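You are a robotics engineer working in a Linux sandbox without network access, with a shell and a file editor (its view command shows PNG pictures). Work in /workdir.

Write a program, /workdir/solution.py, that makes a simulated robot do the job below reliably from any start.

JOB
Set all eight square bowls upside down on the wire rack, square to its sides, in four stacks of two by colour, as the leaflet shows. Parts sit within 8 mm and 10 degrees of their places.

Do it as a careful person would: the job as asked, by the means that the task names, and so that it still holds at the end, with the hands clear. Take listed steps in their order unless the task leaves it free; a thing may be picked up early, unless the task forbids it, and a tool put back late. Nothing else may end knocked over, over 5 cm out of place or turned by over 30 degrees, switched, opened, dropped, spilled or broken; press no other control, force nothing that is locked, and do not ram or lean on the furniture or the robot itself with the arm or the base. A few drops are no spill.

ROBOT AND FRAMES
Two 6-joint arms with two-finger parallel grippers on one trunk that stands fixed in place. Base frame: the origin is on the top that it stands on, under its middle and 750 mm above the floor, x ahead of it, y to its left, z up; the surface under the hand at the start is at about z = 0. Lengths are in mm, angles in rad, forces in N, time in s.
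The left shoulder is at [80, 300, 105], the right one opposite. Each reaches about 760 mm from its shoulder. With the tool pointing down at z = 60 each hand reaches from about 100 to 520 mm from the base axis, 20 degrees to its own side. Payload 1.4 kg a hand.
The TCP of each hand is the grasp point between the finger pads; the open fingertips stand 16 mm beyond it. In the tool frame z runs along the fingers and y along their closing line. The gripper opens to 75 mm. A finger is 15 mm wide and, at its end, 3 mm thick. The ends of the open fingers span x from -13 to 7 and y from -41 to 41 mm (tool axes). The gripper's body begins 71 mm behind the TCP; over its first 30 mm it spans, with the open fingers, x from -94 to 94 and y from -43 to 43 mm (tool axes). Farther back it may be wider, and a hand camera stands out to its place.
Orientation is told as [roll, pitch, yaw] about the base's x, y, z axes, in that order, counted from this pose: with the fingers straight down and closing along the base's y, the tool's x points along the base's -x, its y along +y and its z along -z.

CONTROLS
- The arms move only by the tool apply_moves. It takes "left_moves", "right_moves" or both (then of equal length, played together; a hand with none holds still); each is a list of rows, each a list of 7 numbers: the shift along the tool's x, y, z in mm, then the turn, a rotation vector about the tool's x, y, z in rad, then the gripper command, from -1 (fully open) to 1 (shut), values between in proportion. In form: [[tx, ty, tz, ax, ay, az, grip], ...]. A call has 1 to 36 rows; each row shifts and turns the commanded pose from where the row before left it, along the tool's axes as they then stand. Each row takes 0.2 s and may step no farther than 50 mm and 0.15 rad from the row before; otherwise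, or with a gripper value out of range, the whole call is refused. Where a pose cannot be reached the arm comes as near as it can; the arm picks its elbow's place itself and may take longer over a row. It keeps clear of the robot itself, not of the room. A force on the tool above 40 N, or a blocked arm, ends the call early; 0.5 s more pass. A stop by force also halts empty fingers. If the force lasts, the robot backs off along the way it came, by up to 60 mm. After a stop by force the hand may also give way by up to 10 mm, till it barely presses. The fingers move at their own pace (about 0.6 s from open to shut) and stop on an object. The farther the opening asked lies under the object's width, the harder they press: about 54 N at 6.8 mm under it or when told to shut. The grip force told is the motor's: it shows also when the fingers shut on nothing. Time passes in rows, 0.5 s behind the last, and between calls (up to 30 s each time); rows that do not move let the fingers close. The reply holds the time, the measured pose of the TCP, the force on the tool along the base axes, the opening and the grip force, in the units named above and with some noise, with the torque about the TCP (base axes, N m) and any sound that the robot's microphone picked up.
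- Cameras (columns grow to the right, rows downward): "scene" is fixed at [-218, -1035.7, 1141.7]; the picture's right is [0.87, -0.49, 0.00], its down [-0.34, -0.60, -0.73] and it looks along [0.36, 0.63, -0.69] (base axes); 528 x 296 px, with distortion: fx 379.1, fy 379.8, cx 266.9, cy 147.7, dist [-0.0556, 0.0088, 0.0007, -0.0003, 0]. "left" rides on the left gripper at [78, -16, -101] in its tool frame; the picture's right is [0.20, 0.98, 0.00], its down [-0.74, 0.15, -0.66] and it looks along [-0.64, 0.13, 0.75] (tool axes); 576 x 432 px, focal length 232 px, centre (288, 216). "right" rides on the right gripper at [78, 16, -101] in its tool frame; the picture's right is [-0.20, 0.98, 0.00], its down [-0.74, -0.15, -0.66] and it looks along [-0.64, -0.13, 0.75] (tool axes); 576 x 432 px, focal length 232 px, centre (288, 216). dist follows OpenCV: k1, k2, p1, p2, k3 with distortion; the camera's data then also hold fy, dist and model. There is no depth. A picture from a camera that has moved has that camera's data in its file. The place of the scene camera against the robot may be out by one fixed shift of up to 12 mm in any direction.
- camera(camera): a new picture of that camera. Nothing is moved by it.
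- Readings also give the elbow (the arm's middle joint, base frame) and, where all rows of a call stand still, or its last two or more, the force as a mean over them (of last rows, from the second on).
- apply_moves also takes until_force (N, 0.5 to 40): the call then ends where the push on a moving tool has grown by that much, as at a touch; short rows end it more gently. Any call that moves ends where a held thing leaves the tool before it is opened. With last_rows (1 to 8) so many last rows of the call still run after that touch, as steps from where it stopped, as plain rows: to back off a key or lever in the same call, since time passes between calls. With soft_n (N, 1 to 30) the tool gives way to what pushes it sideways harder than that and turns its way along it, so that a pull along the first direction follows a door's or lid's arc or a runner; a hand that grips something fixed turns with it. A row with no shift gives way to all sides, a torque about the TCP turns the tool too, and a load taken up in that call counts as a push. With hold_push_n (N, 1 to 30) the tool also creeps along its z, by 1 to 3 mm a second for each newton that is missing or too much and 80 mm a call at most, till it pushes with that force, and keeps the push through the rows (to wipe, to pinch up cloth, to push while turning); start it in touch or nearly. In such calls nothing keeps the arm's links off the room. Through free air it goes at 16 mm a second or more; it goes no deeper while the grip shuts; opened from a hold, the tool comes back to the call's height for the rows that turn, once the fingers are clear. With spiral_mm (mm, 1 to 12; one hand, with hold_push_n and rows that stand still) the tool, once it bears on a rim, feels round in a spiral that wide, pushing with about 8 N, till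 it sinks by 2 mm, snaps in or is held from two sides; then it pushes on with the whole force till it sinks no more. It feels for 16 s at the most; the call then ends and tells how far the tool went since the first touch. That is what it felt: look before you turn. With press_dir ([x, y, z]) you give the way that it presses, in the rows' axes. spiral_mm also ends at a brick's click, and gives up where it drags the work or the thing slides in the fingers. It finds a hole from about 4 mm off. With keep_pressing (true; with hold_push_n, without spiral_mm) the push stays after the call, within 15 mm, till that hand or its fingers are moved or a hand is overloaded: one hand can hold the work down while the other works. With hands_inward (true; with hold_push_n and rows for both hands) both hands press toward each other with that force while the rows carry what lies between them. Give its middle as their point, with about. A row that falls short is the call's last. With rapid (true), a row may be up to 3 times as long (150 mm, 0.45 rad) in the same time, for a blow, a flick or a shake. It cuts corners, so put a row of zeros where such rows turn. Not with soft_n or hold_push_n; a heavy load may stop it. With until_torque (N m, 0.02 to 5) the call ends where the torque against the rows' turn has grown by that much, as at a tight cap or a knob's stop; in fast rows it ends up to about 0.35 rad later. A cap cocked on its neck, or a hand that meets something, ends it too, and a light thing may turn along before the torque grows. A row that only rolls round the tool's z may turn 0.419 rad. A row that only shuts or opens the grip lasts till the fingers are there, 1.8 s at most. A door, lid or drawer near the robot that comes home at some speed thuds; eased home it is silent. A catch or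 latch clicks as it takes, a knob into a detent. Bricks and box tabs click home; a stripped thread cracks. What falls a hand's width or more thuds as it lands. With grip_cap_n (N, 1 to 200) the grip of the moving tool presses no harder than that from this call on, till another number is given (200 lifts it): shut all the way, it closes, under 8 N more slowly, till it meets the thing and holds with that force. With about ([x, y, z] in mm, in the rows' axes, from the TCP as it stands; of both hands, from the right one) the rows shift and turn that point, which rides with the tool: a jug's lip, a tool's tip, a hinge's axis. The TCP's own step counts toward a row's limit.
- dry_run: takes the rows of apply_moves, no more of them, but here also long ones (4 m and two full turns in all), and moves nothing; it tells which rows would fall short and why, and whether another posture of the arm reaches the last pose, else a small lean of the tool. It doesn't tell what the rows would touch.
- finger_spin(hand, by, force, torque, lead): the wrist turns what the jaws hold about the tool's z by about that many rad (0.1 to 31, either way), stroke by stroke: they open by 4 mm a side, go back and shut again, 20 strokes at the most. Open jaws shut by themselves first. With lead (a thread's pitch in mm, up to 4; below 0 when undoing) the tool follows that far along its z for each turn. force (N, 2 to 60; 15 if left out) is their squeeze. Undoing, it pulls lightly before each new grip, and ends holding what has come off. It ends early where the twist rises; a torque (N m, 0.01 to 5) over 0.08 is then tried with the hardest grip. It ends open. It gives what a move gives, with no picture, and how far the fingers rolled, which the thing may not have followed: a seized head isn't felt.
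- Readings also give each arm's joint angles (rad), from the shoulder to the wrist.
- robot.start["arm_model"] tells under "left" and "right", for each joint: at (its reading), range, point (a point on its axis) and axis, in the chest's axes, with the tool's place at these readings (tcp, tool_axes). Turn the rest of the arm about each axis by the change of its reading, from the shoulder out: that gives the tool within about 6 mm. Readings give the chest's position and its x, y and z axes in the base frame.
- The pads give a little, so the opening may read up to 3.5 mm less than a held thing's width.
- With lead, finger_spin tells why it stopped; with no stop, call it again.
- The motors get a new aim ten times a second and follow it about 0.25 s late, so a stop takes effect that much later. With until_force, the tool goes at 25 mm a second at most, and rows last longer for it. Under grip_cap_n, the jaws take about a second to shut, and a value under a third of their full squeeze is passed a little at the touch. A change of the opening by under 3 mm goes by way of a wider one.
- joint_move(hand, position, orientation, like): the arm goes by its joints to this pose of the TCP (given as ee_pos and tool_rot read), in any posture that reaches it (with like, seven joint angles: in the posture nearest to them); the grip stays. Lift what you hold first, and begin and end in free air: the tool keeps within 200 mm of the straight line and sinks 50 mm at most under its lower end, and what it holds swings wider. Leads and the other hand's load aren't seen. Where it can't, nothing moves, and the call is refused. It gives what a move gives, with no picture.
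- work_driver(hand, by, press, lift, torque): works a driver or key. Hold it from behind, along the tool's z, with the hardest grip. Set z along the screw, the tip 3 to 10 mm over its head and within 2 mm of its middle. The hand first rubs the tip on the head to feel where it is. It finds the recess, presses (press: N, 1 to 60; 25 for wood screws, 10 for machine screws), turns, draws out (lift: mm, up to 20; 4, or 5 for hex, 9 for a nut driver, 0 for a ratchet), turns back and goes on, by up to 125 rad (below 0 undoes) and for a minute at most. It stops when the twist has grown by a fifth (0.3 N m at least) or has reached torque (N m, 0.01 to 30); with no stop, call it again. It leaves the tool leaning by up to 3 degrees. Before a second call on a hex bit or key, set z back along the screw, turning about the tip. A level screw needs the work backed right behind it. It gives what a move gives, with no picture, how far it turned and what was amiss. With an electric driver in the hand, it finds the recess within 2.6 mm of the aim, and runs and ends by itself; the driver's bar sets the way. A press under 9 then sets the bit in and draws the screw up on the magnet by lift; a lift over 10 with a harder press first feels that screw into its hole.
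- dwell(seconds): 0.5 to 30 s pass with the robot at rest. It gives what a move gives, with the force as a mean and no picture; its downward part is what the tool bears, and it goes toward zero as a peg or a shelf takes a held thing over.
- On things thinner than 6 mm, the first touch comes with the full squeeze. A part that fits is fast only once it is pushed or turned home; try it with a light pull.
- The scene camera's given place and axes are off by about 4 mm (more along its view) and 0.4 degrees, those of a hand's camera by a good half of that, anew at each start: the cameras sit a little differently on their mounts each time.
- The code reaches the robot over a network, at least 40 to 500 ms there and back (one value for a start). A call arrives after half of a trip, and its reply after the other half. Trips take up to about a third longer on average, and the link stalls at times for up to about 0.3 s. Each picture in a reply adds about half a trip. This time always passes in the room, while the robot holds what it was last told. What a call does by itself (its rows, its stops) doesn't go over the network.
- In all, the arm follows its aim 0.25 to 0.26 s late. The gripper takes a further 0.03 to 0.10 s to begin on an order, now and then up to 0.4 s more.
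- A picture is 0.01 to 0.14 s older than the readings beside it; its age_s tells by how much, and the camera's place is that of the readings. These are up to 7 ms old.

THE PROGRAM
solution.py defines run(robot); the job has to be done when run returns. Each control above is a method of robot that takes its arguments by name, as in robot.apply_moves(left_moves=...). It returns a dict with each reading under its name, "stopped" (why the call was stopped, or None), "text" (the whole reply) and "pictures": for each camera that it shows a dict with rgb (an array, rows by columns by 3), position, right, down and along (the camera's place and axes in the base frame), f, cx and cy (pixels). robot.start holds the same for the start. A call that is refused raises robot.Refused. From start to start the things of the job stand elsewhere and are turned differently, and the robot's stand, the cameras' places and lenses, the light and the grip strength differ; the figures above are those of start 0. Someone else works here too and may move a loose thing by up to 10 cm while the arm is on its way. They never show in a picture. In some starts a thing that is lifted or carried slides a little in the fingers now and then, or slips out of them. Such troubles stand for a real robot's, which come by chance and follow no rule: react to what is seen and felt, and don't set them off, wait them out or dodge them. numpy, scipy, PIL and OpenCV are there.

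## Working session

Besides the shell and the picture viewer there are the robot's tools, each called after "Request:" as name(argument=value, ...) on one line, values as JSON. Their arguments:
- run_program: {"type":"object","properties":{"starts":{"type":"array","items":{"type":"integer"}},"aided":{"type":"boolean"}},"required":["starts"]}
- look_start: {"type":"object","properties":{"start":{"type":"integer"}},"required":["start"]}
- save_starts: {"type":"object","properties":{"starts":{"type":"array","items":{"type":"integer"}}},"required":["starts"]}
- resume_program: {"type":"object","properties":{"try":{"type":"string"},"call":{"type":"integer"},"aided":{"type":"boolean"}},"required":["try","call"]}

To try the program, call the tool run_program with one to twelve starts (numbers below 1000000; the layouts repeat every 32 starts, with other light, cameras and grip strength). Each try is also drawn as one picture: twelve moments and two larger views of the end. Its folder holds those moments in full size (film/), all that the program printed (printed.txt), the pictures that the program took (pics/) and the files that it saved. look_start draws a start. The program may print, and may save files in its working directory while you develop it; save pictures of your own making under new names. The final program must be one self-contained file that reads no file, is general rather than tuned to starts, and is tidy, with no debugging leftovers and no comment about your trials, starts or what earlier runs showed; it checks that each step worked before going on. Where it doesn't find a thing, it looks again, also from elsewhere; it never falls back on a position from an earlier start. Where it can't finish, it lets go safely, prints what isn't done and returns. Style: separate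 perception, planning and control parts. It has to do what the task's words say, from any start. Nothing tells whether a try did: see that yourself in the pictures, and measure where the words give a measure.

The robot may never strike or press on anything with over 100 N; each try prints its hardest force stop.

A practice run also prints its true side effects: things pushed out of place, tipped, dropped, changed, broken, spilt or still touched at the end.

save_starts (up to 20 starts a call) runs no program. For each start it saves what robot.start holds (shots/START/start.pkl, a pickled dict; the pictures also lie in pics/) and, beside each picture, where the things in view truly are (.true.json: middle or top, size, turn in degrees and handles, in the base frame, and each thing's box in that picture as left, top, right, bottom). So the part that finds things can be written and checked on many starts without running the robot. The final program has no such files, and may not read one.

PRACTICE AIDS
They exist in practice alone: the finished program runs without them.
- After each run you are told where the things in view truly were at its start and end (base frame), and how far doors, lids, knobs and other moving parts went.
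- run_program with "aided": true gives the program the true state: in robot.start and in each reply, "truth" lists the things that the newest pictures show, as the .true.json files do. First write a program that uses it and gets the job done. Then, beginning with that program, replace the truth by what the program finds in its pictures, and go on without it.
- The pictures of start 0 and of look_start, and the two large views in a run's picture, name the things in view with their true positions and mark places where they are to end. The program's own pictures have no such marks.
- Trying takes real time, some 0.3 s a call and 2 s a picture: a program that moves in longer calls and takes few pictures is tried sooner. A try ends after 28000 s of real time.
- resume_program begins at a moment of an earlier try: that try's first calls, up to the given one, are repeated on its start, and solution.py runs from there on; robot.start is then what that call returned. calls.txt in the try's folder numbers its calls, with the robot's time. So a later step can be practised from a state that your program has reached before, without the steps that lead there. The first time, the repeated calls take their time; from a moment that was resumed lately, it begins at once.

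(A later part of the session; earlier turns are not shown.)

Request:
run_program(starts=[3025,3059,3092,3126,3160,3193,3227,3262,3295,3297,3334,3368])

```text
start 3025: the program ran to its end; ended at 1060 s after 532 calls; force stops 0; side effects: none; picture: runs/042_start3025/film.png
truly, at the start (base frame, mm): square bowl middle [221.0, 218.0, 22.0], turned 127.0 degrees; square bowl middle [403.0, -434.0, 22.0], turned 106.0 degrees; square bowl middle [336.0, 471.0, 22.0], turned -99.0 degrees; square bowl middle [431.0, -297.0, 22.0], turned -102.0 degrees; square bowl middle [404.0, 202.0, 22.0], turned 7.0 degrees; square bowl middle [297.0, -282.0, 22.0], turned -109.0 degrees; square bowl middle [588.0, 346.0, 22.0], turned 92.0 degrees; square bowl middle [226.0, -454.0, 22.0], turned -119.0 degrees; bowl leaflet middle [605.0, -433.0, 133.0], turned -91.0 degrees; wire rack middle [383.0, -38.0, 86.0], turned -90.0 degrees
truly, at the end (base frame, mm): square bowl middle [335.0, 25.0, 171.0], turned 0.0 degrees; square bowl middle [335.0, 25.0, 181.0], turned -90.0 degrees; square bowl middle [432.0, 25.0, 181.0], turned -1.0 degrees; square bowl middle [432.0, 25.0, 171.0], turned -91.0 degrees; square bowl middle [334.0, -92.0, 171.0], turned -90.0 degrees; square bowl middle [334.0, -92.0, 181.0], turned 180.0 degrees; square bowl middle [431.0, -94.0, 171.0], turned 179.0 degrees; square bowl middle [431.0, -94.0, 181.0], turned 89.0 degrees; wire rack middle [383.0, -38.0, 86.0], turned -90.0 degrees; bowl leaflet middle [605.0, -433.0, 133.0], turned -91.0 degrees
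the blue bowl lies elsewhere than planned
stopped in row 1 (right hand): the held thing left the tool; the commanded pose is now the measured one
the green bowl has slipped from the right hand
stopped in row 9 (right hand): the held thing left the tool; the commanded pose is now the measured one
all eight bowls are in their places

start 3059: the program ran to its end; ended at 761 s after 419 calls; force stops 0; side effects: none; picture: runs/042_start3059/film.png
truly, at the start (base frame, mm): square bowl middle [272.0, 273.0, 22.0], turned -26.0 degrees; square bowl middle [412.0, -437.0, 22.0], turned -84.0 degrees; square bowl middle [219.0, 439.0, 22.0], turned 154.0 degrees; square bowl middle [430.0, -234.0, 22.0], turned 92.0 degrees; square bowl middle [426.0, 273.0, 22.0], turned -62.0 degrees; square bowl middle [286.0, -261.0, 22.0], turned 155.0 degrees; square bowl middle [358.0, 467.0, 22.0], turned -70.0 degrees; square bowl middle [236.0, -485.0, 22.0], turned -138.0 degrees; bowl leaflet middle [604.0, -401.0, 133.0], turned -91.0 degrees; wire rack middle [383.0, 12.0, 86.0], turned -90.0 degrees
truly, at the end (base frame, mm): square bowl middle [334.0, 77.0, 181.0], turned -180.0 degrees; square bowl middle [334.0, 77.0, 171.0], turned 90.0 degrees; square bowl middle [432.0, 78.0, 181.0], turned 89.0 degrees; square bowl middle [432.0, 78.0, 171.0], turned 89.0 degrees; square bowl middle [337.0, -43.0, 171.0], turned 0.0 degrees; square bowl middle [337.0, -43.0, 181.0], turned 90.0 degrees; square bowl middle [432.0, -41.0, 171.0], turned -91.0 degrees; square bowl middle [432.0, -41.0, 181.0], turned 179.0 degrees; bowl leaflet middle [604.0, -401.0, 133.0], turned -91.0 degrees; wire rack middle [383.0, 12.0, 86.0], turned -90.0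 degrees
the blue bowl has slid in the fingers
the pink bowl has slid in the fingers
all eight bowls are in their places

start 3092: the program ran to its end; ended at 799 s after 422 calls; force stops 0; side effects: none; picture: runs/042_start3092/film.png
truly, at the start (base frame, mm): square bowl middle [304.0, 247.0, 22.0], turned 17.0 degrees; square bowl middle [440.0, -469.0, 22.0], turned -172.0 degrees; square bowl middle [300.0, 476.0, 22.0], turned -40.0 degrees; square bowl middle [454.0, -310.0, 22.0], turned -178.0 degrees; square bowl middle [474.0, 224.0, 22.0], turned 50.0 degrees; square bowl middle [322.0, -291.0, 22.0], turned -108.0 degrees; square bowl middle [446.0, 431.0, 22.0], turned 69.0 degrees; square bowl middle [244.0, -438.0, 22.0], turned -143.0 degrees; bowl leaflet middle [618.0, -416.0, 133.0], turned -90.0 degrees; wire rack middle [383.0, -38.0, 86.0], turned -90.0 degrees
truly, at the end (base frame, mm): square bowl middle [336.0, 25.0, 181.0], turned 179.0 degrees; square bowl middle [336.0, 25.0, 171.0], turned -91.0 degrees; square bowl middle [434.0, 25.0, 181.0], turned -93.0 degrees; square bowl middle [434.0, 25.0, 171.0], turned -3.0 degrees; square bowl middle [334.0, -92.0, 171.0], turned -179.0 degrees; square bowl middle [334.0, -92.0, 181.0], turned -179.0 degrees; square bowl middle [431.0, -90.0, 171.0], turned -179.0 degrees; square bowl middle [431.0, -90.0, 181.0], turned 91.0 degrees; wire rack middle [384.0, -38.0, 86.0], turned -90.0 degrees; bowl leaflet middle [618.0, -416.0, 133.0], turned -90.0 degrees
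the yellow bowl lies elsewhere than planned
all eight bowls are in their places

start 3126: the program ran to its end; ended at 742 s after 409 calls; force stops 0; side effects: none; picture: runs/042_start3126/film.png
truly, at the start (base frame, mm): square bowl middle [277.0, 258.0, 22.0], turned 31.0 degrees; square bowl middle [431.0, -515.0, 22.0], turned -48.0 degrees; square bowl middle [292.0, 403.0, 22.0], turned -6.0 degrees; square bowl middle [418.0, -307.0, 22.0], turned -91.0 degrees; square bowl middle [460.0, 216.0, 22.0], turned 74.0 degrees; square bowl middle [220.0, -289.0, 22.0], turned 50.0 degrees; square bowl middle [503.0, 362.0, 22.0], turned 101.0 degrees; square bowl middle [287.0, -493.0, 22.0], turned -178.0 degrees; bowl leaflet middle [618.0, -416.0, 133.0], turned -90.0 degrees; wire rack middle [383.0, -38.0, 86.0], turned -90.0 degrees
truly, at the end (base frame, mm): square bowl middle [339.0, 28.0, 181.0], turned 90.0 degrees; square bowl middle [339.0, 28.0, 171.0], turned 90.0 degrees; square bowl middle [433.0, 25.0, 181.0], turned 178.0 degrees; square bowl middle [433.0, 25.0, 171.0], turned 178.0 degrees; square bowl middle [337.0, -92.0, 171.0], turned 91.0 degrees; square bowl middle [337.0, -92.0, 181.0], turned -179.0 degrees; square bowl middle [434.0, -92.0, 171.0], turned -179.0 degrees; square bowl middle [434.0, -92.0, 181.0], turned 91.0 degrees; wire rack middle [386.0, -38.0, 86.0], turned -89.0 degrees; bowl leaflet middle [618.0, -416.0, 133.0], turned -90.0 degrees
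all eight bowls are in their places

start 3160: the program ran to its end; ended at 763 s after 418 calls; force stops 0; side effects: none; picture: runs/042_start3160/film.png
truly, at the start (base frame, mm): square bowl middle [225.0, 225.0, 22.0], turned -73.0 degrees; square bowl middle [430.0, -460.0, 22.0], turned -106.0 degrees; square bowl middle [271.0, 391.0, 22.0], turned -173.0 degrees; square bowl middle [407.0, -290.0, 22.0], turned -106.0 degrees; square bowl middle [457.0, 228.0, 22.0], turned -60.0 degrees; square bowl middle [251.0, -287.0, 22.0], turned 140.0 degrees; square bowl middle [436.0, 364.0, 22.0], turned -167.0 degrees; square bowl middle [241.0, -441.0, 22.0], turned -12.0 degrees; bowl leaflet middle [611.0, -381.0, 133.0], turned -92.0 degrees; wire rack middle [383.0, -38.0, 86.0], turned -90.0 degrees
truly, at the end (base frame, mm): square bowl middle [335.0, 25.0, 181.0], turned 179.0 degrees; square bowl middle [335.0, 25.0, 171.0], turned 89.0 degrees; square bowl middle [433.0, 25.0, 181.0], turned -3.0 degrees; square bowl middle [433.0, 25.0, 171.0], turned 177.0 degrees; square bowl middle [335.0, -92.0, 171.0], turned -90.0 degrees; square bowl middle [335.0, -92.0, 181.0], turned 90.0 degrees; square bowl middle [433.0, -92.0, 171.0], turned 91.0 degrees; square bowl middle [433.0, -92.0, 181.0], turned 1.0 degrees; wire rack middle [383.0, -38.0, 86.0], turned -90.0 degrees; bowl leaflet middle [611.0, -381.0, 133.0], turned -92.0 degrees
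the green bowl is not seen where it was
the yellow bowl has slid in the fingers
the yellow bowl has slid in the fingers
all eight bowls are in their places

start 3193: the program ran to its end; ended at 711 s after 396 calls; force stops 0; side effects: none; picture: runs/042_start3193/film.png
truly, at the start (base frame, mm): square bowl middle [291.0, 195.0, 22.0], turned 87.0 degrees; square bowl middle [383.0, -459.0, 22.0], turned -101.0 degrees; square bowl middle [243.0, 384.0, 22.0], turned 178.0 degrees; square bowl middle [421.0, -295.0, 22.0], turned -81.0 degrees; square bowl middle [511.0, 222.0, 22.0], turned 58.0 degrees; square bowl middle [236.0, -296.0, 22.0], turned -106.0 degrees; square bowl middle [445.0, 440.0, 22.0], turned 64.0 degrees; square bowl middle [232.0, -493.0, 22.0], turned 100.0 degrees; bowl leaflet middle [615.0, -371.0, 133.0], turned -91.0 degrees; wire rack middle [383.0, -38.0, 86.0], turned -90.0 degrees
truly, at the end (base frame, mm): square bowl middle [336.0, 25.0, 171.0], turned -1.0 degrees; square bowl middle [336.0, 25.0, 181.0], turned 89.0 degrees; square bowl middle [432.0, 25.0, 181.0], turned -3.0 degrees; square bowl middle [432.0, 25.0, 171.0], turned 177.0 degrees; square bowl middle [336.0, -92.0, 171.0], turned -92.0 degrees; square bowl middle [336.0, -92.0, 181.0], turned 178.0 degrees; square bowl middle [433.0, -93.0, 171.0], turned 179.0 degrees; square bowl middle [433.0, -93.0, 181.0], turned -91.0 degrees; wire rack middle [383.0, -38.0, 86.0], turned -90.0 degrees; bowl leaflet middle [615.0, -371.0, 133.0], turned -91.0 degrees
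the green bowl lies elsewhere than planned
the green bowl lies elsewhere than planned
the yellow bowl has slid in the fingers
the yellow bowl has slid in the fingers
all eight bowls are in their places

start 3227: the program ran to its end; ended at 945 s after 419 calls; force stops 0; side effects: none; picture: runs/042_start3227/film.png
truly, at the start (base frame, mm): square bowl middle [244.0, 353.0, 22.0], turned 49.0 degrees; square bowl middle [392.0, -395.0, 22.0], turned 38.0 degrees; square bowl middle [267.0, 548.0, 22.0], turned -49.0 degrees; square bowl middle [447.0, -243.0, 22.0], turned -79.0 degrees; square bowl middle [417.0, 250.0, 22.0], turned -15.0 degrees; square bowl middle [266.0, -242.0, 22.0], turned 63.0 degrees; square bowl middle [459.0, 493.0, 22.0], turned 17.0 degrees; square bowl middle [241.0, -415.0, 22.0], turned -60.0 degrees; bowl leaflet middle [618.0, -357.0, 133.0], turned -90.0 degrees; wire rack middle [383.0, 12.0, 86.0], turned -90.0 degrees
truly, at the end (base frame, mm): square bowl middle [336.0, 73.0, 181.0], turned -91.0 degrees; square bowl middle [336.0, 73.0, 171.0], turned -1.0 degrees; square bowl middle [433.0, 73.0, 171.0], turned 0.0 degrees; square bowl middle [433.0, 73.0, 181.0], turned -90.0 degrees; square bowl middle [337.0, -40.0, 171.0], turned -90.0 degrees; square bowl middle [337.0, -40.0, 181.0], turned 180.0 degrees; square bowl middle [432.0, -41.0, 171.0], turned -92.0 degrees; square bowl middle [432.0, -41.0, 181.0], turned -2.0 degrees; bowl leaflet middle [618.0, -357.0, 133.0], turned -90.0 degrees; wire rack middle [383.0, 12.0, 86.0], turned -90.0 degrees
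the pink bowl is not seen where it was
all eight bowls are in their places

start 3262: the program ran to its end; ended at 758 s after 377 calls; force stops 0; side effects: none; picture: runs/042_start3262/film.png
truly, at the start (base frame, mm): square bowl middle [290.0, 222.0, 22.0], turned -79.0 degrees; square bowl middle [441.0, -454.0, 22.0], turned -180.0 degrees; square bowl middle [236.0, 381.0, 22.0], turned -161.0 degrees; square bowl middle [407.0, -292.0, 22.0], turned -103.0 degrees; square bowl middle [439.0, 210.0, 22.0], turned 64.0 degrees; square bowl middle [254.0, -298.0, 22.0], turned -111.0 degrees; square bowl middle [380.0, 399.0, 22.0], turned -58.0 degrees; square bowl middle [298.0, -461.0, 22.0], turned -95.0 degrees; bowl leaflet middle [615.0, -404.0, 133.0], turned -92.0 degrees; wire rack middle [383.0, -38.0, 86.0], turned -90.0 degrees
truly, at the end (base frame, mm): square bowl middle [334.0, 24.0, 181.0], turned 179.0 degrees; square bowl middle [334.0, 24.0, 171.0], turned 89.0 degrees; square bowl middle [433.0, 26.0, 181.0], turned -1.0 degrees; square bowl middle [433.0, 26.0, 171.0], turned -91.0 degrees; square bowl middle [334.0, -93.0, 171.0], turned 180.0 degrees; square bowl middle [334.0, -93.0, 181.0], turned 0.0 degrees; square bowl middle [432.0, -93.0, 171.0], turned -90.0 degrees; square bowl middle [432.0, -93.0, 181.0], turned 90.0 degrees; wire rack middle [383.0, -38.0, 86.0], turned -90.0 degrees; bowl leaflet middle [615.0, -404.0, 133.0], turned -92.0 degrees
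all eight bowls are in their places

start 3295: the program ran to its end; ended at 883 s after 534 calls; force stops 0; side effects: none; picture: runs/042_start3295/film.png
truly, at the start (base frame, mm): square bowl middle [250.0, 205.0, 22.0], turned -17.0 degrees; square bowl middle [409.0, -445.0, 22.0], turned -14.0 degrees; square bowl middle [229.0, 351.0, 22.0], turned -4.0 degrees; square bowl middle [433.0, -285.0, 22.0], turned 79.0 degrees; square bowl middle [418.0, 251.0, 22.0], turned 161.0 degrees; square bowl middle [288.0, -301.0, 22.0], turned -106.0 degrees; square bowl middle [367.0, 432.0, 22.0], turned 37.0 degrees; square bowl middle [256.0, -445.0, 22.0], turned -27.0 degrees; bowl leaflet middle [618.0, -416.0, 133.0], turned -90.0 degrees; wire rack middle [383.0, -38.0, 86.0], turned -90.0 degrees
truly, at the end (base frame, mm): square bowl middle [334.0, 23.0, 181.0], turned 93.0 degrees; square bowl middle [334.0, 23.0, 171.0], turned 3.0 degrees; square bowl middle [432.0, 21.0, 181.0], turned 179.0 degrees; square bowl middle [432.0, 21.0, 171.0], turned -1.0 degrees; square bowl middle [333.0, -91.0, 171.0], turned 91.0 degrees; square bowl middle [333.0, -91.0, 181.0], turned -89.0 degrees; square bowl middle [433.0, -94.0, 171.0], turned 180.0 degrees; square bowl middle [433.0, -94.0, 181.0], turned -90.0 degrees; wire rack middle [383.0, -38.0, 86.0], turned -90.0 degrees; bowl leaflet middle [618.0, -416.0, 133.0], turned -90.0 degrees
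stopped in row 1 (right hand): the held thing left the tool; the commanded pose is now the measured one
stopped in row 1 (right hand): the held thing left the tool; the commanded pose is now the measured one
the blue bowl is not seen where it was
stopped in row 1 (right hand): the held thing left the tool; the commanded pose is now the measured one
all eight bowls are in their places

start 3297: the program ran to its end; ended at 1018 s after 572 calls; force stops 0; side effects: none; picture: runs/042_start3297/film.png
truly, at the start (base frame, mm): square bowl middle [300.0, 286.0, 22.0], turned -91.0 degrees; square bowl middle [422.0, -405.0, 22.0], turned -124.0 degrees; square bowl middle [251.0, 435.0, 22.0], turned -176.0 degrees; square bowl middle [436.0, -238.0, 22.0], turned -84.0 degrees; square bowl middle [458.0, 320.0, 22.0], turned 138.0 degrees; square bowl middle [245.0, -230.0, 22.0], turned -72.0 degrees; square bowl middle [434.0, 460.0, 22.0], turned 0.0 degrees; square bowl middle [254.0, -420.0, 22.0], turned -35.0 degrees; bowl leaflet middle [616.0, -350.0, 133.0], turned -90.0 degrees; wire rack middle [383.0, 12.0, 86.0], turned -90.0 degrees
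truly, at the end (base frame, mm): square bowl middle [336.0, 73.0, 181.0], turned 89.0 degrees; square bowl middle [336.0, 73.0, 171.0], turned 89.0 degrees; square bowl middle [432.0, 79.0, 181.0], turned 91.0 degrees; square bowl middle [432.0, 79.0, 171.0], turned -89.0 degrees; square bowl middle [335.0, -42.0, 171.0], turned 179.0 degrees; square bowl middle [335.0, -42.0, 181.0], turned 89.0 degrees; square bowl middle [433.0, -42.0, 171.0], turned -91.0 degrees; square bowl middle [433.0, -42.0, 181.0], turned -1.0 degrees; wire rack middle [384.0, 12.0, 86.0], turned -90.0 degrees; bowl leaflet middle [616.0, -350.0, 133.0], turned -90.0 degrees
the blue bowl is not seen where it was
the blue bowl lies elsewhere than planned
stopped in row 1 (right hand): the held thing left the tool; the commanded pose is now the measured one
stopped in row 1 (right hand): the held thing left the tool; the commanded pose is now the measured one
all eight bowls are in their places

start 3334: the program ran to its end; ended at 641 s after 379 calls; force stops 0; side effects: none; picture: runs/042_start3334/film.png
truly, at the start (base frame, mm): square bowl middle [276.0, 212.0, 22.0], turned -72.0 degrees; square bowl middle [433.0, -455.0, 22.0], turned -70.0 degrees; square bowl middle [261.0, 415.0, 22.0], turned -10.0 degrees; square bowl middle [374.0, -318.0, 22.0], turned 17.0 degrees; square bowl middle [479.0, 248.0, 22.0], turned -78.0 degrees; square bowl middle [172.0, -186.0, 22.0], turned -42.0 degrees; square bowl middle [466.0, 430.0, 22.0], turned 179.0 degrees; square bowl middle [291.0, -480.0, 22.0], turned 1.0 degrees; bowl leaflet middle [618.0, -416.0, 133.0], turned -90.0 degrees; wire rack middle [383.0, -38.0, 86.0], turned -90.0 degrees
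truly, at the end (base frame, mm): square bowl middle [334.0, 24.0, 181.0], turned -180.0 degrees; square bowl middle [334.0, 25.0, 171.0], turned 0.0 degrees; square bowl middle [432.0, 24.0, 181.0], turned -92.0 degrees; square bowl middle [432.0, 24.0, 171.0], turned 88.0 degrees; square bowl middle [335.0, -93.0, 171.0], turned 0.0 degrees; square bowl middle [335.0, -93.0, 181.0], turned -90.0 degrees; square bowl middle [433.0, -94.0, 171.0], turned 89.0 degrees; square bowl middle [433.0, -94.0, 181.0], turned -1.0 degrees; wire rack middle [383.0, -38.0, 86.0], turned -90.0 degrees; bowl leaflet middle [618.0, -416.0, 133.0], turned -90.0 degrees
all eight bowls are in their places

start 3368: the program ran to its end; ended at 924 s after 434 calls; force stops 0; side effects: none; picture: runs/042_start3368/film.png
truly, at the start (base frame, mm): square bowl middle [224.0, 224.0, 22.0], turned 17.0 degrees; square bowl middle [428.0, -418.0, 22.0], turned -82.0 degrees; square bowl middle [248.0, 363.0, 22.0], turned -63.0 degrees; square bowl middle [442.0, -292.0, 22.0], turned -90.0 degrees; square bowl middle [476.0, 268.0, 22.0], turned 139.0 degrees; square bowl middle [296.0, -319.0, 22.0], turned -10.0 degrees; square bowl middle [408.0, 484.0, 22.0], turned 87.0 degrees; square bowl middle [265.0, -451.0, 22.0], turned -69.0 degrees; bowl leaflet middle [608.0, -379.0, 133.0], turned -90.0 degrees; wire rack middle [383.0, -38.0, 86.0], turned -90.0 degrees
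truly, at the end (base frame, mm): square bowl middle [336.0, 22.0, 181.0], turned 90.0 degrees; square bowl middle [336.0, 22.0, 171.0], turned 0.0 degrees; square bowl middle [432.0, 23.0, 182.0], turned 2.0 degrees; square bowl middle [432.0, 24.0, 171.0], turned -178.0 degrees; square bowl middle [334.0, -93.0, 171.0], turned 180.0 degrees; square bowl middle [334.0, -93.0, 181.0], turned 0.0 degrees; square bowl middle [431.0, -92.0, 171.0], turned -179.0 degrees; square bowl middle [431.0, -92.0, 181.0], turned 91.0 degrees; wire rack middle [383.0, -38.0, 86.0], turned -90.0 degrees; bowl leaflet middle [608.0, -379.0, 133.0], turned -90.0 degrees
the blue bowl lies elsewhere than planned
the blue bowl is not seen where it was
the green bowl is not seen where it was
all eight bowls are in their places
```

```bash
cd /workdir && cmp solution.py old/solution_v9.py && cmp solution.py runs/042_start3025/solution.py && echo same; sed -n 1,30p solution.py; grep -nE "open\(|import |pickle|truth|\.save|imwrite|imread|TODO" solution.py; grep -n "def drop" -A12 solution.py; echo; for d in runs/041_* runs/042_*; do echo $d drops=$(grep -c "slipped from" $d/printed.txt) left=$(grep -c "left the tool" $d/printed.txt) slid=$(grep -c "has slid" $d/printed.txt); done | grep -v "drops=0 left=0 slid=0"; python -m pyflakes solution.py 2>&1 | head -3
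```

```text
same
"""Sets eight square bowls upside down on the wire rack, in four stacks of two by colour.

One hand pinches a bowl's wall and turns it over. The other takes it by its base and sets it on
the rack, while the first one watches. Lengths are in mm and angles in rad.
"""
import collections
import copy
import itertools

import cv2
import numpy as np
from scipy import ndimage
from scipy.spatial.transform import Rotation


class Setback(Exception):
    """A step did not go as planned; what is seen and felt decides how to go on."""


class NoWay(Setback):
    """No free posture or path was found, and nothing has moved."""


# ----------------------------------------------------------------------------
# Geometry: a pose is a 4x4 matrix, a doubt the covariance of a small step of it
# ----------------------------------------------------------------------------

def frame(rot=np.eye(3), pos=(0, 0, 0)):
    pose = np.zeros(np.broadcast_shapes(np.shape(rot)[:-2], np.shape(pos)[:-1]) + (4, 4))
    pose[..., :3, :3], pose[..., :3, 3], pose[..., 3, 3] = rot, pos, 1
6:import collections
7:import copy
8:import itertools
10:import cv2
11:import numpy as np
12:from scipy import ndimage
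13:from scipy.spatial.transform import Rotation
854:    def drop(self, limb):
855-        """Notes that a hand holds nothing."""
856-        bowl = self.held_by(limb)
857-        if bowl is not None:
858-            print(f"the {bowl.colour} bowl has slipped from the {limb.name} hand")
859-            self.forget(bowl)
860-
861-    def other(self, limb):
862-        return self.limbs[OTHER[limb.name]]
863-
864-    def held_by(self, limb):
865-        return next((bowl for bowl in self.bowls if bowl.holder is limb), None)
866-

runs/041_start2083 drops=1 left=3 slid=0
runs/041_start2183 drops=0 left=0 slid=1
runs/041_start2318 drops=1 left=8 slid=3
runs/041_start2389 drops=0 left=0 slid=1
runs/042_start3025 drops=1 left=2 slid=0
runs/042_start3059 drops=0 left=0 slid=2
runs/042_start3160 drops=0 left=0 slid=2
runs/042_start3193 drops=0 left=0 slid=2
runs/042_start3295 drops=0 left=3 slid=0
runs/042_start3297 drops=0 left=2 slid=0
python3.13: No module named pyflakes
```

View /workdir/runs/042_start3025/film.png

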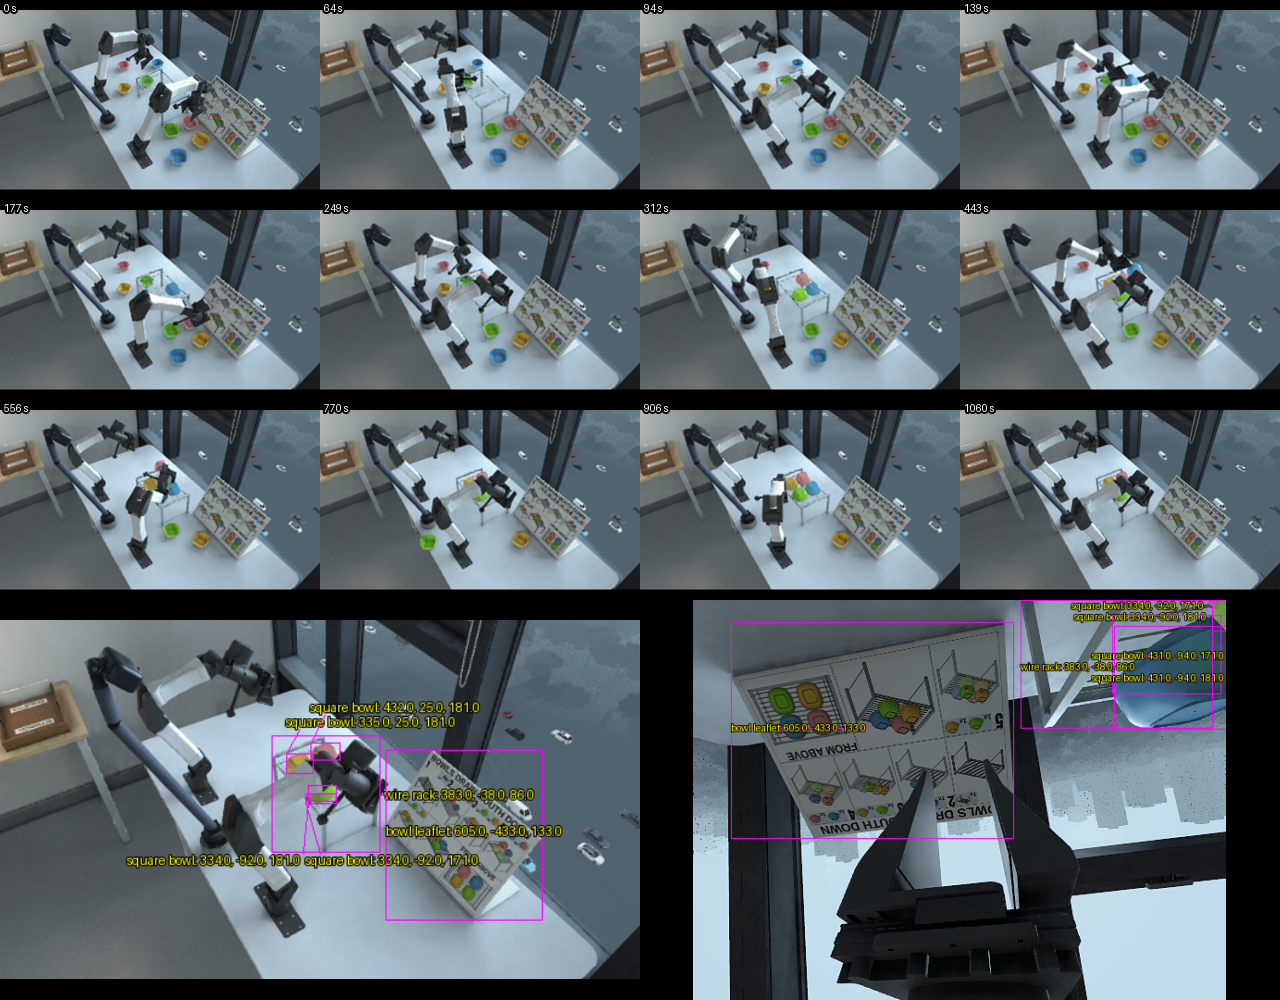

